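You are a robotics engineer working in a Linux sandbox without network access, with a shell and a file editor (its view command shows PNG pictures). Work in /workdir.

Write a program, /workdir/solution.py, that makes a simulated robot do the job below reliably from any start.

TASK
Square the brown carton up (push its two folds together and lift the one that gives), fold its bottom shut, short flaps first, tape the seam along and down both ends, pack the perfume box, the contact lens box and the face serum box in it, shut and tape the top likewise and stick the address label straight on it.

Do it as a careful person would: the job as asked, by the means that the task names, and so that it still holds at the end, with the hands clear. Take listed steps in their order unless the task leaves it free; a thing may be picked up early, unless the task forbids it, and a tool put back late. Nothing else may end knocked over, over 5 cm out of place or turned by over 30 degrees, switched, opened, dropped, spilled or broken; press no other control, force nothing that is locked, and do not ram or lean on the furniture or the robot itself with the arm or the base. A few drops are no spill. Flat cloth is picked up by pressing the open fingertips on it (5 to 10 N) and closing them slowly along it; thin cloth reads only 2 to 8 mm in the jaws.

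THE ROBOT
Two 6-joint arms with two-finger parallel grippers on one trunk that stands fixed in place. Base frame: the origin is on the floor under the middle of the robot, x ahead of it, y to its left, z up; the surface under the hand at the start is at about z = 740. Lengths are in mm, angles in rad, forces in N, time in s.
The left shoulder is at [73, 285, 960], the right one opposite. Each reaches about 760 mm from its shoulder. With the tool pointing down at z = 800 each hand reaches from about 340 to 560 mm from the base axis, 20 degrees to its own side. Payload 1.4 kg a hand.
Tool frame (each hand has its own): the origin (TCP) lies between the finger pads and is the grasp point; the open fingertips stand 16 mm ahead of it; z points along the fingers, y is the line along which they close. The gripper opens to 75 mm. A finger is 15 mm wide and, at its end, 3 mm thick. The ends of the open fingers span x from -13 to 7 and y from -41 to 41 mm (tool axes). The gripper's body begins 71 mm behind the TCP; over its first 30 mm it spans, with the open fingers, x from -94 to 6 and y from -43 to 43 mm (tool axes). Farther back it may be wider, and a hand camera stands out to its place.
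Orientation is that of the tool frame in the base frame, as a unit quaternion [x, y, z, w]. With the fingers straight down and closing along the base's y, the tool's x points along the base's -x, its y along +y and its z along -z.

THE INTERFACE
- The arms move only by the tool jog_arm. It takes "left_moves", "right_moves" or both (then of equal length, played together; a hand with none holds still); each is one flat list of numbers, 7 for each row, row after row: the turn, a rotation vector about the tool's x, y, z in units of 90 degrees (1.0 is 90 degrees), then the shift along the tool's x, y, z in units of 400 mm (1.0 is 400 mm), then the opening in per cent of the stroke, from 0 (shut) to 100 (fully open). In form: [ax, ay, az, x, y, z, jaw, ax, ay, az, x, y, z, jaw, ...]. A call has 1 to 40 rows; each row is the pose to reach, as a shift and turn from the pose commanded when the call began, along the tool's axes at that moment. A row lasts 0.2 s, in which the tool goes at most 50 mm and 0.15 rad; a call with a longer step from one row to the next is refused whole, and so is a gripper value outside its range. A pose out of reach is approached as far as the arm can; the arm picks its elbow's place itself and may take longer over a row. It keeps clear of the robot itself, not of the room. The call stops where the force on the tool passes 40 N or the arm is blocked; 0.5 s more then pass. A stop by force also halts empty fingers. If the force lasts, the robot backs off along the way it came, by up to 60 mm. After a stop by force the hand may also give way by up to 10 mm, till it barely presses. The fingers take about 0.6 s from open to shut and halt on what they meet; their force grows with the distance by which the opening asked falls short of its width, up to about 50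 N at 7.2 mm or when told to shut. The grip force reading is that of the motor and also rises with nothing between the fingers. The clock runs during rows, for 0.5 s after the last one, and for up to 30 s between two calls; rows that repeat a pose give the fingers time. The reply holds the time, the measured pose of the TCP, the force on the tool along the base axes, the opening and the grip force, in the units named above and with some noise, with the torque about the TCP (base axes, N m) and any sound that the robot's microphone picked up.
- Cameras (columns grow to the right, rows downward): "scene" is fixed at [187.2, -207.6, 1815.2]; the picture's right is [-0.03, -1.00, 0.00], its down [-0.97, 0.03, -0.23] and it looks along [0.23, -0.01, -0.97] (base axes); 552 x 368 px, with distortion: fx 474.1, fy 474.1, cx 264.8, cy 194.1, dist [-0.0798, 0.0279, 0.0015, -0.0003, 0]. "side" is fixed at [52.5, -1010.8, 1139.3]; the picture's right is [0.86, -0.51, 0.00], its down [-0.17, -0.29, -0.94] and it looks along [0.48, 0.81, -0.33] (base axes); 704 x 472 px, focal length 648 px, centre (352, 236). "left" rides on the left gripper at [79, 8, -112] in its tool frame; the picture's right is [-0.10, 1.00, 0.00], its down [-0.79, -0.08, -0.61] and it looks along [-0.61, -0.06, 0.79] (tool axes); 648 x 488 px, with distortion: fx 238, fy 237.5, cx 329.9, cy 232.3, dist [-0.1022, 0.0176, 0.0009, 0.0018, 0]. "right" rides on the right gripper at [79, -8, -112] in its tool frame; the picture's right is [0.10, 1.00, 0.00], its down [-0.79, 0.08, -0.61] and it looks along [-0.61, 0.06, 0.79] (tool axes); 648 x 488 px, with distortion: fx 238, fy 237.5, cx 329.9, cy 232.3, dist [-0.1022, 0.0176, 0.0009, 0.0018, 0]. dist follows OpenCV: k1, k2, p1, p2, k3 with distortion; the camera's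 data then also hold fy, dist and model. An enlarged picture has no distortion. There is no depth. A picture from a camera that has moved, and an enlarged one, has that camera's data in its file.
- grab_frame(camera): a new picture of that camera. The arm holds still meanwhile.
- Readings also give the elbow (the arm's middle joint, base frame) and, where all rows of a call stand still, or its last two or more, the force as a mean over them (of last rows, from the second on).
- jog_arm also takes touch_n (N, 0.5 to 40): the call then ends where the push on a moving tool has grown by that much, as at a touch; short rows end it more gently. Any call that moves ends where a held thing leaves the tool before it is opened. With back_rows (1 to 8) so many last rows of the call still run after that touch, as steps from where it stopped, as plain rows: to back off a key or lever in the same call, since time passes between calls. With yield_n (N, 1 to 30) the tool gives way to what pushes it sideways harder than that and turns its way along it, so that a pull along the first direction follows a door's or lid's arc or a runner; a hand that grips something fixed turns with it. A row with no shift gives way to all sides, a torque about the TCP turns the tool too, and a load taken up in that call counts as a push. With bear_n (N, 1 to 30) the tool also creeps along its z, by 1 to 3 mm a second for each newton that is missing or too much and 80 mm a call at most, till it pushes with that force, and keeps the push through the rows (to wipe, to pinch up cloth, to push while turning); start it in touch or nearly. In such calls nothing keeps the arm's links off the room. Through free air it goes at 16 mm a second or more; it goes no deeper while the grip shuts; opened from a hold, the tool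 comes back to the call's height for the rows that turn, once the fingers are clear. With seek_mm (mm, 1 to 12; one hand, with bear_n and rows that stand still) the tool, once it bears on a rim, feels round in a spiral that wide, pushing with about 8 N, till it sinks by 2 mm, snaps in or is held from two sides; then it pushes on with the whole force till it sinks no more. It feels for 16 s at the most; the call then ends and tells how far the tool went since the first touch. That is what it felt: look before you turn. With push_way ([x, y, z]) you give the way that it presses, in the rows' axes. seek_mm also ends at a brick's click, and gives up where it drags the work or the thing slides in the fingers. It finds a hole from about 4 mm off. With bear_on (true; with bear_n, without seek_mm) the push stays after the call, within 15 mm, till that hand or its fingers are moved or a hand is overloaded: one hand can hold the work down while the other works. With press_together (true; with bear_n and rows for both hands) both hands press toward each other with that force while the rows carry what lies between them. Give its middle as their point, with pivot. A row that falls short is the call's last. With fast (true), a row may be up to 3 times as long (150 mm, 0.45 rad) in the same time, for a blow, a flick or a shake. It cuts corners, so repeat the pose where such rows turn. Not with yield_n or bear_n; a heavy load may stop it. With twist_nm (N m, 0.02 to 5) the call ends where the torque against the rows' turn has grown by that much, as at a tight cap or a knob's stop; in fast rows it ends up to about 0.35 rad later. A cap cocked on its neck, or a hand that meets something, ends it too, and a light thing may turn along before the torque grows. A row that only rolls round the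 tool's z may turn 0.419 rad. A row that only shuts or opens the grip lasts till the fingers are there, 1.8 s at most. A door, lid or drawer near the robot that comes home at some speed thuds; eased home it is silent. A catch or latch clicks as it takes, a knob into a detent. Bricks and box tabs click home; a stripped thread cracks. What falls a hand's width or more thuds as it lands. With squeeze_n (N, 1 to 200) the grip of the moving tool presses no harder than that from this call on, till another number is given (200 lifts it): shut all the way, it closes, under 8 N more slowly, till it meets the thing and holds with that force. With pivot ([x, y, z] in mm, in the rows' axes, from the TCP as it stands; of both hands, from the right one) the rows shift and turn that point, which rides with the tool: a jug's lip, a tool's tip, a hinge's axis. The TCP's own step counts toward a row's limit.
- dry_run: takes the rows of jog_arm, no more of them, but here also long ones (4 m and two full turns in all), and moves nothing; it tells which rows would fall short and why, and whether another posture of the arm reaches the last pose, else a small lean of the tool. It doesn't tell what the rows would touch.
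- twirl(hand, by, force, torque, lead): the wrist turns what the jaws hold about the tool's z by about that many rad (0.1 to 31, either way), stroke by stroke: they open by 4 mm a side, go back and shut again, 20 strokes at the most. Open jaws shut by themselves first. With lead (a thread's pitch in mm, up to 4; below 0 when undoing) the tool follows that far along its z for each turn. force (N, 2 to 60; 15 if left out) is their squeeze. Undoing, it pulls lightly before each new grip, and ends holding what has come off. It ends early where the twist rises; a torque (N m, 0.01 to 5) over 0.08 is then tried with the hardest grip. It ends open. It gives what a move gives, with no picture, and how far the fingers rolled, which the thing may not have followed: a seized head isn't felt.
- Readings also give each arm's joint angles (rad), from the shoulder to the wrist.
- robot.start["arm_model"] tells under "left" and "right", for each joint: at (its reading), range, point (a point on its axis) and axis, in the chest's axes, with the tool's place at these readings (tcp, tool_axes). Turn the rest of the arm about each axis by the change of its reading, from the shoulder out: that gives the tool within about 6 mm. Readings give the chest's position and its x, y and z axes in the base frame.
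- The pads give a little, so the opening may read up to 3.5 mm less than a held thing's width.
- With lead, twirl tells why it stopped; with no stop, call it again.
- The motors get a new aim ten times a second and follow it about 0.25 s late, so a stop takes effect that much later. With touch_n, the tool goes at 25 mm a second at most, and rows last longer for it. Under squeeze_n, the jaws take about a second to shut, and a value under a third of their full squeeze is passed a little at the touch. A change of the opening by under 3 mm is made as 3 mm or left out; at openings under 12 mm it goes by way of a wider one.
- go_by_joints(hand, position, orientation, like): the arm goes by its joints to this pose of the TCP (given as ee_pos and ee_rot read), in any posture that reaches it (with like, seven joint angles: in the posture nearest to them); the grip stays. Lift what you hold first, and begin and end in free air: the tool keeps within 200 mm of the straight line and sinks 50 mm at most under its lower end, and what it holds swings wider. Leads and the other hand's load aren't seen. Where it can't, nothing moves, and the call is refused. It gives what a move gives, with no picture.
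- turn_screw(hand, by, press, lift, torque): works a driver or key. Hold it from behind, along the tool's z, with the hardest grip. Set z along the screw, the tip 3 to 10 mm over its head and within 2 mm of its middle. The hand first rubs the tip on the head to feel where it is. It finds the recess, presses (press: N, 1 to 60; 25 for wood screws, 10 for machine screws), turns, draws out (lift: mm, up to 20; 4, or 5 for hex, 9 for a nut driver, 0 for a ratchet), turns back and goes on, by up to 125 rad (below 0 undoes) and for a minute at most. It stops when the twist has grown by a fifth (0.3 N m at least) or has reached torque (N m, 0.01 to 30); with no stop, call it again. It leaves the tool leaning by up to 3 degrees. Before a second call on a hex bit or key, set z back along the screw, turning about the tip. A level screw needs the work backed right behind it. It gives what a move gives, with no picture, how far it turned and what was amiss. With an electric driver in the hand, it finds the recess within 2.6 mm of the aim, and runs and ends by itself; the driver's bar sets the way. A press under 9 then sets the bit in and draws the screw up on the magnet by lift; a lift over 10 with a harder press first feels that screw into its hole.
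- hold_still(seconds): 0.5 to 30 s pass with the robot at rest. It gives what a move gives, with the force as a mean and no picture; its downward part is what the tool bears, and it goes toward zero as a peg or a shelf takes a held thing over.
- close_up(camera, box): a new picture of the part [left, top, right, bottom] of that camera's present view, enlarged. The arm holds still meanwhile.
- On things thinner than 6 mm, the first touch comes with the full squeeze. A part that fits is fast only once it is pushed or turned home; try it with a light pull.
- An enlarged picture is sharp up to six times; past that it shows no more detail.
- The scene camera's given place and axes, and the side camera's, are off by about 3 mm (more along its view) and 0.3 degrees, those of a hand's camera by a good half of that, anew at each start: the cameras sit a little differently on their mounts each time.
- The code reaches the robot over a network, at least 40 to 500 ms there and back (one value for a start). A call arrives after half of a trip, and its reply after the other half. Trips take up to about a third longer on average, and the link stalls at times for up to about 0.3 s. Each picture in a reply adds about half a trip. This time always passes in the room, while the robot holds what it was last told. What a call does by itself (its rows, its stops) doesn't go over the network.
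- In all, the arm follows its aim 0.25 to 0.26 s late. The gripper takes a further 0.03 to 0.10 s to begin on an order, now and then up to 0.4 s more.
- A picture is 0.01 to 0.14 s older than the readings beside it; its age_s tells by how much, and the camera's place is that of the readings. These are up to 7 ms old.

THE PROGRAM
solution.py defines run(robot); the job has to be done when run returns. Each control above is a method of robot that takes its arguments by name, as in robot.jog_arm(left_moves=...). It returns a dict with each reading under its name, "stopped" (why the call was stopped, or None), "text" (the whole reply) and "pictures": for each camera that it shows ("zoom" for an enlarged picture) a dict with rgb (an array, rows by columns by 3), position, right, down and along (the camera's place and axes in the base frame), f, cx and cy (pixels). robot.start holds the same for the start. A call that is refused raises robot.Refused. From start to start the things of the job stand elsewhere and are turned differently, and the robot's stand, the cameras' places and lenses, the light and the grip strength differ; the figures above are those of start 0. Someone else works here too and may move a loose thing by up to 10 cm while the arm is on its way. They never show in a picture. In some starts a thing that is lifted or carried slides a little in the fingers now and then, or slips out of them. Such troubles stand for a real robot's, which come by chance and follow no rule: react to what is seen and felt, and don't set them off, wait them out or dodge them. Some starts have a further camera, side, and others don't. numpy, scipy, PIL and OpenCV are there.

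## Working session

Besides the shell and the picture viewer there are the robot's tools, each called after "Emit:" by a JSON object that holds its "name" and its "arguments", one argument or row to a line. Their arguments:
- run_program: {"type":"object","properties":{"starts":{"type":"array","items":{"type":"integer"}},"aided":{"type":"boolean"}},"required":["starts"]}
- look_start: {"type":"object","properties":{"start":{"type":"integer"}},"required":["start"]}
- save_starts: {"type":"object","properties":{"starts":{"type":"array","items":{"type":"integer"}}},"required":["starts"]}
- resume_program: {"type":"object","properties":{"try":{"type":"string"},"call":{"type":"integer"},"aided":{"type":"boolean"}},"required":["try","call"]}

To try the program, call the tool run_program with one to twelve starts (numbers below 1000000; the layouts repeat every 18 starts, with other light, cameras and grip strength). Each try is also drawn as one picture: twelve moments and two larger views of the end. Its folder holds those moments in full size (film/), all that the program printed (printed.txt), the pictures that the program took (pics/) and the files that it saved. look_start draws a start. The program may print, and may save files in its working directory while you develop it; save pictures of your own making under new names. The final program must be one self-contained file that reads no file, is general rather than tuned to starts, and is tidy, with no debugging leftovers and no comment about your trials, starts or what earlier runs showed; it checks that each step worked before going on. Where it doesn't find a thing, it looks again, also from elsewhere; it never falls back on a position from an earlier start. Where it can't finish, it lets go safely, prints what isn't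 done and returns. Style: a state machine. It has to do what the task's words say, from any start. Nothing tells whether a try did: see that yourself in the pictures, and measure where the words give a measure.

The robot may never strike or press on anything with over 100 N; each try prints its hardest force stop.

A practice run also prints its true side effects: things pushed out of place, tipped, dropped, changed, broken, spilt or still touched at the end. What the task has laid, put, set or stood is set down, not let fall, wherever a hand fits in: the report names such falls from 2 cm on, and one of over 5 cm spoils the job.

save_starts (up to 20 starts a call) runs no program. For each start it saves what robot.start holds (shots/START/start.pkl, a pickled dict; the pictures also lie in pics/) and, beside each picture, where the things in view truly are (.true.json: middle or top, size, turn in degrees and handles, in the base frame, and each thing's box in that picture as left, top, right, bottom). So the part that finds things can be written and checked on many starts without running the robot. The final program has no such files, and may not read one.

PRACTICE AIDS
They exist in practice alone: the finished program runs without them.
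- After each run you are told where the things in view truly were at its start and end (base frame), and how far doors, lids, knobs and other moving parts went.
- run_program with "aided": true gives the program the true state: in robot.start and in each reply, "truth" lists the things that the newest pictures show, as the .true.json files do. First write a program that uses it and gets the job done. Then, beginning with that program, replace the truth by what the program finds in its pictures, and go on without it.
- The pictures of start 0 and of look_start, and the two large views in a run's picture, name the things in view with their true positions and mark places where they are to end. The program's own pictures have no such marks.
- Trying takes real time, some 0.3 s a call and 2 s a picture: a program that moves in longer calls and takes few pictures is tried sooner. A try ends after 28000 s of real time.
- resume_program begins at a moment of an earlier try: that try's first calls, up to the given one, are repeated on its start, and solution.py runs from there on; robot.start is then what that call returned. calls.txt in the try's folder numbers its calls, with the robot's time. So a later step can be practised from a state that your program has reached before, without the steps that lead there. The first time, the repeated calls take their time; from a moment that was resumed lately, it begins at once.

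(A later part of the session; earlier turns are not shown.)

```bash
cd /workdir && cat dev/carton.py dev/moves.py dev/fold.py dev/turn.py
```

```text
# ---------------------------------------------------------------- the opened carton

LONG, WIDE, BOARD, FLAP = 210.0, 150.0, 3.6, 76.8
BOTTOM, LID = -1, 1
WALL_HALF, FLAP_HALF = (50.4, 46.8), (102.5, 72.0)
HALF = vec(LONG / 2 + BOARD, WALL_HALF[0] + BOARD / 2, WIDE / 2 + BOARD)


class Carton:
    """Pose and shape. Its frame: origin in the middle, x along the long walls, y toward the lid, z from wall 0 to wall 2.

    Walls 0 and 2 are the long ones, 1 (at +x) and 3 the short ones. skew is the angle between walls 0 and 3;
    flaps[end][wall] is 0 in line with the wall and 90 degrees when shut.
    """

    def __init__(self, T, skew=np.pi / 2, flaps=None):
        self.T, self.skew = T, skew
        self.flaps = {end: np.zeros(4) if flaps is None else np.array(flaps[end], float) for end in (BOTTOM, LID)}

    def copy(self, T=None):
        return Carton(self.T if T is None else T, self.skew, self.flaps)

    def wall(self, i):
        """The middle of a wall's board, its direction round the carton and its outward normal, in the carton's frame."""
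        slant = vec(np.cos(self.skew), 0, np.sin(self.skew))
        along = (X, slant, -X, -slant)[i]
        out = vec(along[2], 0, -along[0])
        middle = (-WIDE / 2 * slant, LONG / 2 * X, WIDE / 2 * slant, -LONG / 2 * X)[i]
        return middle + BOARD / 2 * out, along, out

    def flap(self, end, i, angle=None):
        """The middle of a flap's crease, the crease's direction, the flap's direction and its outer normal."""
        middle, along, out = self.wall(i)
        a = self.flaps[end][i] if angle is None else angle
        return (middle + end * WALL_HALF[i % 2] * Y, along,
                end * Y * np.cos(a) - out * np.sin(a), out * np.cos(a) + end * Y * np.sin(a))

    def panels(self):
        """Walls, bottom flaps and lid flaps as boxes in the base frame."""
        boxes = []
        for i in range(4):
            middle, along, out = self.wall(i)
            boxes.append((pose(np.column_stack([along, np.cross(out, along), out]), middle),
                          vec((LONG, WIDE)[i % 2] / 2, WALL_HALF[i % 2], BOARD / 2)))
        for end in (BOTTOM, LID):
            for i in range(4):
                crease, along, way, out = self.flap(end, i)
                boxes.append((pose(np.column_stack([along, np.cross(out, along), out]), crease + way * FLAP / 2),
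                              vec(FLAP_HALF[i % 2], FLAP / 2, BOARD / 2)))
        return [(self.T @ T, half) for T, half in boxes]

    def without(self, *flaps):
        """The panels but for some flaps, each given as (end, wall), and walls, each given as (0, wall)."""
        gone = [{0: 0, BOTTOM: 4, LID: 8}[end] + i for end, i in flaps]
        return [box for k, box in enumerate(self.panels()) if k not in gone]

    @property
    def middle(self):
        return self.T[:3, 3]

    @property
    def left(self):
        """The level direction along the long walls, toward the robot's left."""
        return unit(self.T[:3, 0] * (1, 1, 0)) * np.sign(self.T[1, 0])

    @property
    def far(self):
        return np.cross(self.left, Z)

    @property
    def yaw(self):
        return np.arctan2(self.far[1], self.far[0]) / DEG

    @property
    def upper(self):
        """The end that points up."""
        return LID if self.T[2, 1] > 0 else BOTTOM

    def facing(self, way):
        """The wall that faces that way."""
        return max(range(4), key=lambda i: self.T[:3, :3] @ self.wall(i)[2] @ way)

    def moved(self, x, y, yaw):
        """The same carton at another place on the table."""
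        return self.copy(pose(rot(Z, (yaw - self.yaw) * DEG) @ self.T[:3, :3], (x, y, self.T[2, 3])))

    def set_down(self, T=None):
        """The carton turned as T, and resting on the table."""
        T = self.T if T is None else T
        low = min(B[2, 3] - np.abs(B[2, :3]) @ half for B, half in self.copy(T).panels())
        return self.copy(shifted(T, (TABLE - low) * Z))

# ---------------------------------------------------------------- choosing postures

Posture = namedtuple("Posture", "spare at")


def choices(*ranges):
    """All combinations, those of early entries first."""
    indices = sorted(product(*(range(len(r)) for r in ranges)), key=sum)
    return [tuple(r[i] for r, i in zip(ranges, index)) for index in indices]


def score(arms, hand, steps, gap, others, enough, beat):
    """The least of reach margin (in half degrees) and clearance (mm) over steps: (pose, boxes to avoid, boxes the tip may touch)."""
    worst = enough
    for T, _, _ in steps:
        worst = min(worst, arms.solve(hand, T)[1] / DEG * 2 - 6)
        if worst <= beat:
            return worst
    for T, avoid, touch in steps:
        balls = arms.balls(hand, T, gap)
        depth = (balls[:, :3] - T[:3, 3]) @ T[:3, 2] + balls[:, 3]
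        hind = balls[(depth < -12) | (np.arange(len(balls)) >= 2 * len(FINGER))]
        worst = min(worst, clearance(balls, avoid + BODY), clearance(hind, touch + [TOP]), own_clearance(hand, T, balls))
        if others is not None:
            worst = min(worst, ball_clearance(balls, others) - 10)
        if worst <= beat:
            break
    return worst


def choose(arms, hand, at, options, steps, gap, enough, others=None):
    """Of the postures at(option, ...), the first whose steps have enough room, else the one with most."""
    top = Posture(-np.inf, None)
    for option in options:
        posture = partial(at, option)
        spare = score(arms, hand, steps(posture), gap, others, enough, top.spare)
        if spare > top.spare:
            top = Posture(spare, posture)
        if spare >= enough:
            break
    return top


def need(posture, what, least=0.0):
    """A posture's poses, if it has room."""
    if posture.spare < least:
        raise Trouble(f"no room to {what}")
    return posture.at


def leaning(away, lean, x):
    """Tool axes pointing down, the hand leaning by so many degrees toward a level direction."""
    return frame(-Z * np.cos(lean * DEG) - away * np.sin(lean * DEG), x)

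# ---------------------------------------------------------------- folding one end

OVERFOLD, ROLLED, GABLE = 150.0, 78.0, 45.0


def hold_posture(arms, K, hand, boxes):
    """A pinch from above on the near long flap; at(bend, back)."""
    end, i = K.upper, K.facing(-K.far)

    def at(option, bend, back=0):
        lean, aside, flip = option
        crease, along, way, _ = K.flap(end, i, bend * DEG)
        own = along * np.sign(K.T[:3, :3] @ along @ K.left) * SIDE[hand]
        z = -way * np.cos(lean * DEG) - own * np.sin(lean * DEG)
        return K.T @ placed(frame(z, flip * own), crease + way * (FLAP - 32 + back) + own * aside)

    def steps(at):
        now = K.flaps[end][i] / DEG
        return [(at(*step), boxes, K.without((end, i))) for step in ((now, 50), (now, 0), (-17, 0))]

    return choose(arms, hand, at, choices((35, 45, 25, 55), (40, 55, 25), (1, -1)), steps, 40, 15)


def splay_posture(arms, K, boxes, others):
    """The right fingertips inside the far long flap; at(gap, radius)."""
    end, i = K.upper, K.facing(K.far)

    def at(option, gap, radius=55):
        lean, pitch, spin, aside = option
        crease, _, way, out = K.flap(end, i)
        R = rot(K.left, -pitch * DEG) @ leaning(-K.left, lean, -K.left) @ rot(Z, -spin * DEG)
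        return placed(R, apply(K.T, crease + way * radius - out * (BOARD / 2 + 2 + gap)) - K.left * aside, (-1.5, 0, 16))

    def steps(at):
        return [(at(30, 95), boxes + K.panels(), []), (at(20), boxes, K.without((end, i))),
                (at(-25), boxes, K.without((end, i))), (at(-70, 43), [], [])]

    options = choices((20, 10, 30), (25, 35, 15), (0, 20, -20, 40, -40), (20, 0, 35))
    return choose(arms, RIGHT, at, options, steps, 0, 12, others)


def short_posture(arms, K, hand, boxes, others):
    """Fingertips on a short flap, close to the held long one; at(bend, gap, inset)."""
    end, own = K.upper, SIDE[hand] * K.left
    i, near = K.facing(own), K.facing(-K.far)
    square = K.copy()
    square.skew = np.pi / 2
    square.T = shifted(K.T, K.T[:3, :3] @ (K.wall(near)[0] - square.wall(near)[0]))

    def at(option, bend, gap=0, inset=9):
        first, last, pitch, spin = option
        crease, _, way, out = square.flap(end, i, bend * DEG)
        lean = np.interp(bend, (0, 90, OVERFOLD), (first, last, 4))
        inset = np.interp(bend, (60, 120), (inset, 20))
        R = rot(K.left, -pitch * DEG) @ leaning(own, lean, -K.far) @ rot(Z, spin * DEG * SIDE[hand])
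        return placed(R, apply(square.T, crease + way * 55 + out * (BOARD / 2 + 1.5 + gap)) + K.far * (inset - WIDE / 2), (5, 0, 16))

    def steps(at):
        rest = square.without((end, i), (end, near), (0, near))
        return [(at(0, 30, 20), boxes + K.panels(), [])] + [(at(b), boxes, rest) for b in np.linspace(0, OVERFOLD, 5)]

    return choose(arms, hand, at, choices((40, 30, 50), (25, 15, 30), (-3, -8, 0), (0, 8, -8)), steps, 0, 8, others)


def corner_posture(arms, K, i, boxes, goal=ROLLED):
    """The left hand's pinch on the corner of a long flap; at(bend, back, carton)."""
    end = K.upper

    def at(lean, bend, back=0, carton=K):
        crease, along, way, _ = K.flap(end, i, bend * DEG)
        own = along * np.sign(K.T[:3, :3] @ along @ K.left)
        R = frame(-way * np.cos(lean * DEG) - own * np.sin(lean * DEG), -way)
        return carton.T @ placed(R, crease + way * 56 + own * (FLAP_HALF[0] - 22), (0, 0, 10 + back))

    def steps(at):
        now, rest = K.flaps[end][i] / DEG, K.without((end, i))
        return ([(at(now, 45), boxes, rest), (at(GABLE, 45), boxes, rest)]
                + [(at(b), boxes, rest) for b in np.linspace(now, goal, 4)])

    return choose(arms, LEFT, at, (75, 68, 82), steps, 4, 4)


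def folding_spare(arms, K, boxes, shorts=True):
    """The least room that the hands have in folding the upper end of a carton that stands there."""
    spare = []
    for hand in HANDS if shorts else ():
        hold = hold_posture(arms, K, hand, boxes)
        others = arms.balls(hand, hold.at(-5), 4)
        spare += [hold.spare - 8, short_posture(arms, K, OTHER[hand], boxes, others).spare - 4]
        if hand == LEFT:
            spare.append(splay_posture(arms, K, boxes, others).spare - 6)
        if min(spare) < -10:
            return min(spare)
    K = K.copy()
    K.flaps[K.upper][[1, 3]] = np.pi / 2
    for way in (-K.far, K.far):
        spare.append(corner_posture(arms, K, K.facing(way), boxes).spare + 2)
        K.flaps[K.upper][K.facing(way)] = GABLE * DEG
    return min(spare)


def pinch(arms, hand, above, on, boxes, opening, squeeze):
    """Takes the board between the fingers."""
    arms.grip(hand, opening, squeeze_n=200)
    arms.travel(hand, above, boxes, keep=12)
    arms.move(hand, on, speed=70)
    arms.grip(hand, 0, squeeze_n=squeeze)
    note("pinch", hand, arms.gap(hand), arms.miss(hand))
    if not 0.6 < arms.gap(hand) < 6:
        arms.grip(hand, opening, squeeze_n=200)
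        arms.move(hand, above, speed=70)
        raise Trouble(f"the {hand} hand didn't get hold of the flap")


def splay(arms, K, hold, boxes):
    """Bends both long flaps outward, so that the short ones pass between them."""
    at = need(splay_posture(arms, K, boxes, arms.balls(LEFT)), "bend the far flap outward")
    arms.grip(RIGHT, 0, squeeze_n=200)
    arms.travel(RIGHT, at(30, 95), boxes + K.panels(), keep=10)
    arms.move(RIGHT, at(15), at(0), speed=60)
    push = [shifted(at(0), d * K.far - d * d / 400 * Z) for d in (20, 40, 55, 70)]
    arms.follow({RIGHT: push, LEFT: [hold(b) for b in (-8, -11, -14, -17)]}, speed=50)
    note("splayed", arms.miss(RIGHT), arms.miss(LEFT))
    arms.follow({RIGHT: push[2::-1] + [at(15), at(30, 95)], LEFT: [hold(b) for b in (-14, -11, -8, -5)]}, speed=70)
    K.flaps[K.upper][K.facing(K.far)] = -2 * DEG


def fold_short(arms, K, hand, boxes):
    """Pushes a short flap well into the carton and keeps it there, so that it springs back to about level."""
    at = need(short_posture(arms, K, hand, boxes, arms.balls(OTHER[hand])), "fold a short flap")
    i = K.facing(SIDE[hand] * K.left)
    now = min(K.flaps[K.upper][i] / DEG, 70)
    arms.grip(hand, 0, squeeze_n=200)
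    arms.travel(hand, at(now, 30, 20), boxes + K.panels(), keep=10)
    for first, last in ((now, 45), (max(now, 45), 90), (90, OVERFOLD)):
        if first < last:
            arms.move(hand, *[at(b) for b in np.linspace(first, last, 5)], speed=50)
            note("short", last, arms.miss(hand), arms.felt(hand, TIP))
    arms.rest(10)
    arms.move(hand, at(130), at(110), at(90), at(70), at(55, 25), speed=60)
    K.flaps[K.upper][i] = 87 * DEG


def fold_shorts(arms, K, hand, boxes):
    """One hand holds the carton by the near long flap while the other folds the short flap on its side."""
    end, near = K.upper, K.facing(-K.far)
    hold = need(hold_posture(arms, K, OTHER[hand], boxes), "hold the carton")
    now = K.flaps[end][near] / DEG
    pinch(arms, OTHER[hand], hold(now, 50), hold(now), boxes + K.panels(), 45, 30)
    arms.move(OTHER[hand], hold(-5), speed=40)
    K.flaps[end][near] = -5 * DEG
    try:
        if hand == RIGHT:
            splay(arms, K, hold, boxes)
        fold_short(arms, K, hand, boxes)
    finally:
        arms.move(OTHER[hand], hold(-2), speed=40)
        arms.grip(OTHER[hand], 40, squeeze_n=200)
        arms.move(OTHER[hand], hold(-2, 50), speed=80)
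        K.flaps[end][near] = -2 * DEG


def fold_long(arms, K, i, boxes):
    """Rolls a long flap down by its corner, so far that it stays half shut."""
    at = need(corner_posture(arms, K, i, boxes), "fold a long flap", -4)
    now = K.flaps[K.upper][i] / DEG
    pinch(arms, LEFT, at(now, 45), at(now), boxes + K.panels(), 30, 35)
    for bend in (12, 24, 36, 48, 60, 70, ROLLED, ROLLED):
        if bend > now:
            arms.press_through({LEFT: [at(bend)]})
            note("long", bend, arms.miss(LEFT), arms.miss(LEFT, at(bend)))
    arms.rest(8)
    arms.press_through({LEFT: [at(65), at(55), at(48)]})
    arms.move(LEFT, at(GABLE), speed=40)
    arms.grip(LEFT, 22, squeeze_n=200)
    arms.move(LEFT, at(GABLE, 45), speed=60)
    K.flaps[K.upper][i] = GABLE * DEG

# ---------------------------------------------------------------- carrying the carton between the fingertips

TIP_CORNERS = np.array([(x, y, 16) for x in (-8, 5) for y in (-3, 3)], float)
CLAMP = 7.0


def on_end_wall(hand, point, yaw, lean, way, gap=0, roll=0):
    """Shut fingertips at the hand's end of the carton, on the axis through a point."""
    far, left = rot(Z, yaw * DEG + 1e-9).T[:2]
    own = SIDE[hand] * left
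    away = own * np.cos(way * DEG) - far * np.sin(way * DEG)
    R = rot(left, roll * DEG + 1e-9) @ leaning(away, lean, np.cross(Z, away) * SIDE[hand])
    corner = TIP_CORNERS[np.argmax(TIP_CORNERS @ R.T @ (1e-3 * R[:, 0] - own))]
    return placed(R, point + own * (HALF[0] + gap), corner)


def clamping(arms, hand, T, yaw, force):
    return arms.exerting(hand, T, (TIP, -force * SIDE[hand] * rot(Z, yaw * DEG + 1e-9)[:, 1]))


def carry_way(K, N):
    """Where the fingertips' axis goes, as (point, yaw), and where the carton is meanwhile."""
    stations = [(K, 0)] + [(K.moved(*(K.middle + s * (N.middle - K.middle))[:2], K.yaw + s * (N.yaw - K.yaw)), 22)
                           for s in (0, 0.5, 1)] + [(N, 0)]
    return [(M.middle + (34 + up) * Z, M.yaw, M.copy(shifted(M.T, up * Z))) for M, up in stations]


def carry_posture(arms, K, N, hand, boxes):
    """at(station, gap) for carrying the carton from K to N."""
    way = carry_way(K, N)

    def at(option, n, gap=0):
        return on_end_wall(hand, *way[n][:2], *option, gap)

    def steps(at):
        return ([(at(n, 22), boxes + way[n][2].panels(), []) for n in (0, -1)]
                + [(at(n), boxes, way[n][2].panels()) for n in (0, 2, -1)]
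                + [(clamping(arms, hand, at(n), way[n][1], CLAMP), [], []) for n in (1, -2)])

    return choose(arms, hand, at, choices((48, 42, 55, 62), (15, 0, 30, 45, -15)), steps, 0, 8)


def carry(arms, K, N, boxes):
    """Lifts the carton a little between the two hands and sets it down as N."""
    way = carry_way(K, N)
    at = {h: need(carry_posture(arms, K, N, h, boxes), "carry the carton") for h in HANDS}

    def go(stations, force, speed, gap=0):
        arms.follow({h: [clamping(arms, h, at[h](n, gap), way[n][1], force) for n in stations] for h in HANDS}, speed, 0.4)

    for hand in HANDS:
        arms.grip(hand, 0, squeeze_n=200)
        arms.travel(hand, at[hand](0, 22), boxes + K.panels(), keep=12)
    go([0], 0, 40)
    go([0], CLAMP, 30)
    go([1], CLAMP, 100)
    go([2, 3], CLAMP, 80)
    go([4], CLAMP, 40)
    go([4], 0, 40)
    go([4], 0, 50, 22)
```

```bash
cd /workdir && cat dev/tape.py dev/x_dev.py dev/rig.py
```

```text
# ---------------------------------------------------------------- taping

# The gun's frame: origin on the table under its middle as it lies on its side, x toward its nose, z along the roll's axis.
ROLLER, BLADE, GUN_WEIGHT = vec(142, -52, 28), vec(131, -27, 28), (vec(30, 0, 26), 4.0)
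GUN_BALLS = np.array([(36 + 30 * np.cos(a), 7 + 30 * np.sin(a), z, 24) for a in np.arange(8) * np.pi / 4 for z in (20, 38)]
                     + [(x, -17, 29, 15) for x in (-140, -115, -90, -65, -40)] + [(100, -22, z, 14) for z in (12, 42)], float)
TAPING_GRIP = pose(frame(vec(np.sin(17 * DEG), 0, -np.cos(17 * DEG)), X), (-62, -17, 27))
PAST_END, TAIL = HALF[0] + 12, 52.0


def gun_at(K, s, u, beta):
    """The gun with its roller s to the left of the carton's middle and u over its top, tilted by beta from hanging."""
    nose = -Z * np.cos(beta * DEG) - K.left * np.sin(beta * DEG)
    return placed(frame(-K.far, nose), K.middle + s * K.left + (HALF[1] + u) * Z, ROLLER)


def straddle_posture(arms, K, boxes):
    """The open left hand astride the seam; at(height)."""

    def at(lean, up):
        return placed(leaning(K.left, lean, K.left), K.middle + 60 * K.left + (WALL_HALF[0] + BOARD / 2 + up) * Z, (5, 0, 16))

    return choose(arms, LEFT, at, (35, 45, 25), lambda at: [(at(up), boxes, []) for up in (70, 0)], 75, 12)


def pin_posture(arms, K, grip, boxes):
    """The left fingertips on the far flap, out of the gun's way; at(height)."""
    sweep = np.vstack([arms.balls(RIGHT, gun_at(K, *stop) @ grip, 22) for stop in
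                       ((0, 12, 0), (50, 12, 10), (100, 5, 30), (125, 10, 46), (120, -55, 50), (125, -55, 15))])

    def at(option, up):
        s, lean, way, spin = option
        away = K.left * np.cos(way * DEG) + K.far * np.sin(way * DEG)
        return placed(leaning(away, lean, away) @ rot(Z, spin * DEG), K.middle + s * K.left + 56 * K.far + (HALF[1] + up) * Z, (3, 0, 16))

    options = choices((20, 0, 40), (45, 38), (45, 60, 75), (-45, -70, -90))
    return choose(arms, LEFT, at, options, lambda at: [(at(up), boxes, []) for up in (30, -12)], 0, 20, sweep)


def taping_spare(arms, K, boxes):
    """The least room that the hands have in taping a carton that stands there."""
    held, arms.load[RIGHT] = arms.load[RIGHT], carried(TAPING_GRIP, GUN_BALLS)
    stops = ((-160, -45, -30), (-PAST_END, -TAIL, -30), (-PAST_END, 25, -15), (-60, 12, -6), (0, 12, 0), (45, 12, 10), (95, 12, 30),
             (PAST_END + 10, 15, 45), (PAST_END - 25, -TAIL, 50), (PAST_END, -TAIL, 26), (HALF[0] + 45, 60, 15))
    steps = [(gun_at(K, *stop) @ TAPING_GRIP, boxes, []) for stop in stops]
    spare = [score(arms, RIGHT, steps, 22, None, 20, -np.inf) - 8]
    if spare[0] > -10:
        spare += [straddle_posture(arms, K, boxes).spare - 6, pin_posture(arms, K, TAPING_GRIP, boxes).spare - 10]
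    arms.load[RIGHT] = held
    return min(spare)


def carried(grip, balls):
    """A thing's balls in the frame of the tool that holds it."""
    return np.column_stack([apply(inv(grip), balls[:, :3]), balls[:, 3]])


class Taper:
    """Lays one strip with the gun in the right hand, from the right end wall over the seam to the left one."""

    def __init__(self, arms, K, grip, boxes):
        self.arms, self.K, self.grip, self.boxes = arms, K, grip, boxes
        self.roller = apply(inv(grip), ROLLER)
        self.weight = apply(inv(grip), GUN_WEIGHT[0]), GUN_WEIGHT[1] * Z
        self.axes = np.column_stack([K.far, K.left, Z])
        self.bias = np.zeros(3)

    def aim(self, s, u, beta, along=0, up=0):
        """The aim for a place of the roller, at which it pushes with so many newtons."""
        T = shifted(gun_at(self.K, s, u, beta) @ self.grip, self.bias)
        return self.arms.exerting(RIGHT, T, self.weight, (self.roller, along * self.K.left + up * Z))

    def lead(self, stop, speed=30, free=(0,)):
        """Takes the roller to a stop and tells where it got to; the miss along the free axes is made up for from then on."""
        if self.arms.move(RIGHT, self.aim(*stop), speed=speed):
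            raise Trouble("the tape gun met something")
        where = (apply(self.arms.at(RIGHT), self.roller) - self.K.middle) @ self.axes - HALF[1] * Z
        for k in free:
            self.bias += 0.7 * (vec(0, *stop[:2]) - where)[k] * self.axes[:, k]
        note("roller", stop, where, self.arms.felt(RIGHT, self.roller, self.weight) @ self.axes)
        return where

    def reach(self, stop, there):
        for _ in range(4):
            if there(self.lead(stop, free=(0, 1, 2))):
                return
        raise Trouble("the roller didn't get round the corner")

    def flatten(self):
        at = need(straddle_posture(self.arms, self.K, self.boxes), "hold the flaps down")
        self.arms.grip(LEFT, STROKE, squeeze_n=200)
        self.arms.travel(LEFT, at(75), self.boxes + self.K.panels(), keep=10)
        for up, gap in ((40, 75), (28, 72), (18, 62), (9, 50), (3, 40), (0, 36)):
            self.arms.jaw[LEFT] = gap / STROKE * 100
            self.arms.press_through({LEFT: [at(up)]})
        note("flat", self.arms.miss(LEFT, at(0)), self.arms.felt(LEFT, TIP))
        self.K.flaps[self.K.upper][:] = np.pi / 2
        return at

    def stick(self):
        """Presses the tape's end on the right wall and rolls up it; the roll is heard once the tape holds."""
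        for push in (5, 7, 9):
            self.lead((-PAST_END - 18, -TAIL + 4, -30), 60, (0, 1, 2))
            self.lead((-PAST_END - 12, -TAIL + 4, -30), 60, (0, 1, 2))
            self.lead((-PAST_END, -TAIL + 4, -30, push))
            self.arms.heard = ""
            self.lead((-PAST_END, -8, -22, push - 1, 1.5))
            if "rip" in self.arms.heard:
                return
        raise Trouble("the tape didn't stick to the end wall")

    def pin(self):
        """Moves the left hand out of the seam's way, and holds the carton down with it."""
        at = need(pin_posture(self.arms, self.K, self.grip, self.boxes), "hold the carton down")
        self.arms.grip(LEFT, 0)
        self.arms.travel(LEFT, at(30), self.boxes + self.K.panels(), keep=10)
        self.arms.move(LEFT, at(2), speed=50)
        before = self.arms.miss(LEFT, at(0))
        self.arms.move(LEFT, self.arms.exerting(LEFT, at(0), (TIP, -9 * Z)), speed=40)
        sway = (self.arms.miss(LEFT, at(0)) - before) @ self.K.far
        note("pin", before, self.arms.miss(LEFT, at(0)), self.arms.felt(LEFT, TIP) @ self.axes)
        if abs(sway) > 6 and self.K.upper == BOTTOM:
            self.K.T = shifted(self.K.T, sway * self.K.far)
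        return at

    def cut(self):
        """Tips the gun till its blade bites."""
        self.arms.heard = ""
        for beta in (42, 34, 26, 18, 10):
            blade = gun_at(self.K, 0, 0, beta)[:3, :3] @ (BLADE - ROLLER) @ self.K.left
            self.lead((HALF[0] + max(12, -blade), -TAIL, beta, -4, -1.5), 40)
            if "snap" in self.arms.heard:
                return
        raise Trouble("the tape wasn't cut")

    def lay(self):
        arms = self.arms
        arms.travel(RIGHT, self.aim(-160, -45, -30), self.boxes + self.K.panels(), keep=20)
        astride = self.flatten()
        self.stick()
        self.reach((-PAST_END, 20, -15, 0, 2), lambda where: where[2] > 15)
        self.reach((-98, 18, -12, 1.5, 1), lambda where: where[1] > -106 and where[2] > 11)
        self.lead((-98, 12, -10, 1.5, -7))
        for s in (-65, -30, 0):
            self.lead((s, 12, s / 10, 1.5, -8), 35, (0, 1))
        arms.move(LEFT, shifted(astride(45), 15 * self.K.left), speed=60)
        pin = self.pin()
        for s, beta in ((45, 10), (95, 30)):
            self.lead((s, 12, beta, 1.5, -7), 35, (0, 1))
        self.lead((100, 14, 36, 1.5, 0), 35, (0, 1))
        self.reach((PAST_END + 8, 13, 45, 2, 0), lambda where: where[1] > PAST_END + 2)
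        self.reach((PAST_END + 6, -10, 50, 0.5, -2), lambda where: where[2] < -2)
        self.lead((PAST_END, -10, 50, -4, -1.5))
        self.lead((PAST_END, -TAIL, 50, -4, -1.5), free=(0, 2))
        self.cut()
        self.lead((HALF[0] + 45, -TAIL, 15))
        self.lead((HALF[0] + 45, 60, 15), 60)
        arms.travel(RIGHT, self.aim(-100, 60, -10), self.boxes + self.K.panels(), keep=20)
        arms.move(LEFT, pin(30), speed=50)
def standing(x,y,yaw,up,xsign=-1):
    ux=rot(Z,yaw*DEG+1e-9)@(xsign*Y);K=Carton(pose(np.column_stack([ux,up*Z,np.cross(ux,up*Z)]),(x,y,0)))
    if up>0: K.flaps[BOTTOM][:]=90*DEG
    return K.set_down()
GOODS={'face serum box':(92,34,34),'contact lens box':(96,44,26),'perfume box':(88,46,36)}
def watch(g,h,point,sights,boxes,ds=(220,180,260,300),off=.3):
    a=g.a
    for sight,d,yaw in choices(sights,ds,sorted(range(-180,180,15),key=abs)):
        T=pose(frame(sight,rot(Z,yaw*DEG)@-Y)@rot(X,-off),point-unit(sight)*d)@inv(g.e.mount[h])
        if a.solve(h,T)[1]>0.1 and a.room(h,T,boxes,a.balls(OTHER[h]))>25:
            try: return a.travel(h,T,boxes,keep=10,jaws={h:100})
            except Trouble as x: log(x)
    log('no view')
def take_gun(g,G,boxes):
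    a=g.a;h=RIGHT;H=TAPING_GRIP;T=G@H
    a.grip(h,55,squeeze_n=200);a.travel(h,shifted(T,70*Z),boxes,keep=15);g.snap('over gun',h);a.move(h,T,speed=60);a.settle({h:T})
    a.grip(h,0);a.rest();g.show('gripped',[h]);g.snap('gripped',h)
    a.load[h]=carried(H,GUN_BALLS);a.shift(h,90*Z,speed=50);g.snap('lifted',h)
def put_gun(g,G,boxes):
    a=g.a;h=RIGHT;H=TAPING_GRIP;T=G@H;w=(apply(inv(H),(30,0,26)),4*Z)
    a.travel(h,a.exerting(h,shifted(T,50*Z),w),boxes,keep=15);a.move(h,a.exerting(h,shifted(T,6*Z),w),speed=60);a.move(h,T,speed=20)
    a.grip(h,50);a.load[h]=None;a.move(h,shifted(T,70*Z),speed=60)
def snap(s,tag,h):
    r=s.r.grab_frame(camera=h);keep(r['pictures'][h]['rgb'],tag)
    pickle.dump(dict(pic=r['pictures'][h],truth=r.get('truth'),tools={h:(s.a.at(h),s.a.gap(h),s.a.load[h]) for h in HANDS},mount=s.e.mount,K=s.m.get('K') and (s.m['K'].T,s.m['K'].skew,s.m['K'].flaps)),open(f'h{_k[0]:03d}_{tag}.pkl','wb'))
Rig.snap=snap

import pickle, time, os, glob
np.set_printoptions(precision=1,suppress=True,linewidth=200)
import sys,types
_m=types.ModuleType("sol");sys.modules["sol"]=_m
for _c in(View,Carton): setattr(_m,_c.__name__,_c);_c.__module__="sol"
_log=open('log.txt','w')
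def log(*a): print(*a,file=_log,flush=True)
def note(*a): log('  .',*[np.round(x,1) if isinstance(x,(float,np.floating)) else x for x in a])
class Spy:
    """counts calls, keeps the truth, logs unusual reply text"""
    def __init__(s,r): s.r=r;s.n=0;s.start=r.start;s.truth=r.start.get('truth',[]);s.Refused=r.Refused;s.t=0
    def __getattr__(s,k):
        def f(**kw):
            s.n+=1
            r=getattr(s.r,k)(**kw)
            if r.get('truth'): s.truth=r['truth']
            s.t=r.get('time',s.t)
            if k in('jog_arm','hold_still'): s.last={k:v for k,v in r.items() if k not in('pictures','truth')}
            if k in('jog_arm','hold_still','go_by_joints'):
                for l in r['text'].split('\n'):
                    if l.strip() and not l.startswith(('stops so far','left_','right_','time','chest','left joints','right joints')): log(f'   TEXT[{s.n}]',l[:230])
            return r
        return f
_k=[0]
def keep(view,name):
    _k[0]+=1
    im=(view.rgb if hasattr(view,'rgb') else view)[:,:,::-1].copy();cv2.putText(im,name,(5,22),0,.7,(0,255,255),2)
    cv2.imwrite(f'v{_k[0]:03d}_{name}.png',im)
class Rig:
    def __init__(s,robot,resume=None):
        s.r=Spy(robot)
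        if resume:
            d=pickle.load(open(glob.glob(f'/workdir/runs/{resume[0]}_*/{resume[1]}.ck')[0],'rb'))
            s.a=Arms.__new__(Arms);s.a.__dict__.update(d['a']);s.a.robot=s.r;s.a.heard=''
            s.e=Eyes.__new__(Eyes);s.e.__dict__.update(d['e']);s.e.robot=s.r;s.e.arms=s.a
            s.r.n,s.m=d['n'],d['m']
        else:
            s.a=Arms(s.r);s.e=Eyes(s.r,s.a);s.m={}
            if 'side' in robot.start['pictures']: s.m['side']=View(robot.start['pictures']['side'])
    def ck(s,name):
        s.a.rest()
        cut=lambda o:{k:v for k,v in o.__dict__.items() if k not in('robot','arms')}
        pickle.dump(dict(a=cut(s.a),e=cut(s.e),n=s.r.n,m=s.m),open(name+'.ck','wb'));print('CK',name,s.r.n);log('CK',name,s.r.n)
    def show(s,tag,hs=HANDS,F=None):
        for h in hs:
            M=s.a.at(h);C=s.a.aim(h);R=np.eye(3) if F is None else F[:3,:3]
            p=apply(M,TIP) if F is None else apply(inv(F)@M,TIP)
            log(f"{tag} t={s.r.t} {h[0]} tip",p,'dp',(M[:3,3]-C[:3,3])@R,'dr',rotvec(M[:3,:3]@C[:3,:3].T)@R/DEG,'F',s.a.force(h)@R,'gap',s.a.gap(h))
    def joints(s,tag,h):
        a=s.a;q=solve(h,a.raw(h))[0];T,p,ax=chain(h,q);J=np.vstack([np.cross(ax,T[:3,3]-p).T/1000,ax.T])
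        tau=J.T@np.r_[a.reading[h+'_wrist_force'],a.reading[h+'_torque']]
        log(tag,h[0],'dq',(q-solve(h,a.sent[h])[0])/DEG,'tau',np.round(tau*100).astype(int))
    def zoom(s,cam,at,r,name=None):
        if cam in HANDS:
            v=s.e.lens[cam];T=s.a.at(cam)@s.e.mount[cam]
        else:
            v=s.m['side'] if cam=='side' else s.e.lens[cam];T=v.T
        c=v.project(np.array(at,float),T);k=r*v.f[0]/np.linalg.norm(T[:3,3]-at);w,h=v.size
        b=[max(0,c[0]-k*1.5),max(0,c[1]-k),min(w,c[0]+k*1.5),min(h,c[1]+k)]
        if b[2]-b[0]<8 or b[3]-b[1]<8: b=[0,0,w,h]
        p=s.r.close_up(camera=cam,box=[int(x) for x in b])['pictures']['zoom']
        if name: keep(p['rgb'],name)
        return p
    def pic(s,cam,name=None):
        v=s.e.look(cam)
        if name: keep(v,name)
        return v
    def things(s): return {t['name'].replace('brown carton','c'):t for t in s.r.truth}
    def angles(s,tag='',cam='scene'):
        if cam: s.r.grab_frame(camera=cam)
        T=s.things();c=T.get('c',{})
        log(tag,'carton',c.get('centre'),c.get('yaw'),c.get('tilt'),' '.join(sorted(f"{''.join(w[0] for w in k.split()[1:3])}={t['now']:.0f}" for k,t in T.items() if 'now' in t)))
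        return T
    def setup(s):
        a,e=s.a,s.e
        boxes=[block(500,0,0,(700,1600,80))]
        for h in HANDS:
            try: a.travel(h,PARK[h],boxes)
            except Trouble as x: log(x);a.travel(OTHER[h],PARK[OTHER[h]],boxes);a.travel(h,PARK[h],boxes)
        v=e.look('scene');C=guess_flat(v);s.m['scene']=v
        C,sh=fit_flat(e.zoom(apply(C,(75,0,10)),190),C);log('flat',C[:3,3],sh)
        s.m['C']=C;s.m['things']=s.angles('',None);mid=apply(C,(75,0,10))
        for h in HANDS:
            sights=[]
            for T in e.viewpoints(h,mid,boxes):
                a.travel(h,T,boxes);v=e.look(h)
                seen,share,N=fit_camera(v,C)
                if share>0.3: sights.append((v.raw,seen,N));e.calibrate(h,sights)
            log(h,len(sights),e.calibrate(h,sights),a.fix[h][:6]/DEG,a.fix[h][6:])
            a.travel(h,PARK[h],boxes)
    def boxes(s,skip=()):
        out=[]
        for k,t in s.m['things'].items():
            if k in skip or 'size' not in t or 'centre' not in t or k=='c': continue
            out.append((pose(rot(Z,t['yaw']*DEG),t['centre']),np.array(t['size'])/2+0.5))
        if 'red tape gun' not in s.m['things'] and 'gun' not in skip: out.append(block(456,-495,22*DEG,(307,125,58)))
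        return out
    def carton(s,tag=None,cams=('scene','side'),expect=None):
        """true carton state from the aid"""
        T={}
        for c in cams: s.r.grab_frame(camera=c);T.update(s.things())
        s.seen=T
        K=s.m['K'].copy() if 'K' in s.m else Carton(np.eye(4))
        N=('front','right','back','left')
        th=[T[k]['now'] for k in('c left wall','c right wall') if k in T]+[180-T[k]['now'] for k in('c back wall',) if k in T]
        if th: K.skew=np.mean(th)*DEG
        names=['c']+[f'c {n} wall' for n in N[1:]];miss=[]
        for end,w in((BOTTOM,'bottom'),(LID,'top')):
            for i,n in enumerate(N):
                k=f'c {n} {w} flap';names.append(k)
                if k in T: K.flaps[end][i]=T[k]['now']*DEG
                else: miss.append(n[0]+w[0])
        P=[(b[0][:3,3],T[k]['centre']) for b,k in zip(K.copy(np.eye(4)).panels(),names) if k in T]
        A,B=(np.array(x,float) for x in zip(*P));R=Rot.align_vectors(B-B.mean(0),A-A.mean(0))[0].as_matrix()
        K.T=pose(R,B.mean(0)-R@A.mean(0));err=np.abs(apply(K.T,A)-B).max();s.m['K']=K
        if tag is not None: log(f'{tag} t={s.r.t} at',K.T[:3,3],'x',np.round(R[:,0]*100).astype(int),'y',np.round(R[:,1]*100).astype(int),f'skew {K.skew/DEG:.0f} B',np.round(K.flaps[BOTTOM]/DEG).astype(int),'L',np.round(K.flaps[LID]/DEG).astype(int),f'e{err:.0f}',' '.join(miss))
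        return K
    def sample(s,tag,hands=()):
        """scene zoom + truth for the perception data set"""
        K=s.carton(tag);lens=s.e.lens['scene'];p=K.middle+30*Z;m=lens.project(p);half=190*lens.f[0]/np.linalg.norm(lens.T[:3,3]-p)*vec(1.3,1)
        pics={'scene':s.r.close_up(camera='scene',box=[int(v) for v in np.r_[np.maximum(m-half,0),np.minimum(m+half,lens.size)]])['pictures']['zoom']}
        for h in hands: pics[h]=s.r.grab_frame(camera=h)['pictures'][h]
        _k[0]+=1;keep(pics['scene']['rgb'],tag)
        pickle.dump(dict(pics=pics,K=(K.T,K.skew,K.flaps),white=s.e.white,tools={h:(s.a.at(h),s.a.gap(h),s.a.load[h]) for h in HANDS},mount=s.e.mount),open(f's{_k[0]:03d}_{tag}.pkl','wb'))
        return K
    def see(s,K,tag,spread=(15,15,6,0,10,10,10,10)):
        S=s.e.sight(K.middle+30*Z);N,top=fit_carton(S,K,spread);keep(drawn(S.view,N,S),tag);s.m['K']=N
        T=s.things();log(f'{tag} t={s.r.t}',describe(N),round(S.agreement(N),2),' TRUE',' '.join(sorted(f"{''.join(w[0] for w in k.split()[1:3])}={t['now']:.0f}" for k,t in T.items() if 'now' in t and ('top' in k)==(N.upper==LID))))
        return N
def describe(K): return f"{K.middle[0]:.1f} {K.middle[1]:.1f} {K.middle[2]:.0f} yaw {K.yaw:.1f} skew {K.skew/DEG:.0f} {np.round(K.flaps[K.upper]/DEG).astype(int)}"
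def drawn(v,K,S=None):
    im=v.rgb.copy();T,half=(np.array(a) for a in zip(*K.panels()))
    clear,w=S.rims(T,half);pts=np.einsum("pij,pcj->pci", T[:, :3, :3], RIM * half[:, None]) + T[:, None, :3, 3]
    for p,c,k in zip(v.project(pts)[:,::2].reshape(-1,2),clear[:,::2].ravel(),w[:,::2].ravel()):
        if k>0: cv2.circle(im,(int(p[0]+.5),int(p[1]+.5)),1,(0,255,0) if c>.4 else (255,0,0),-1)
    return im
```

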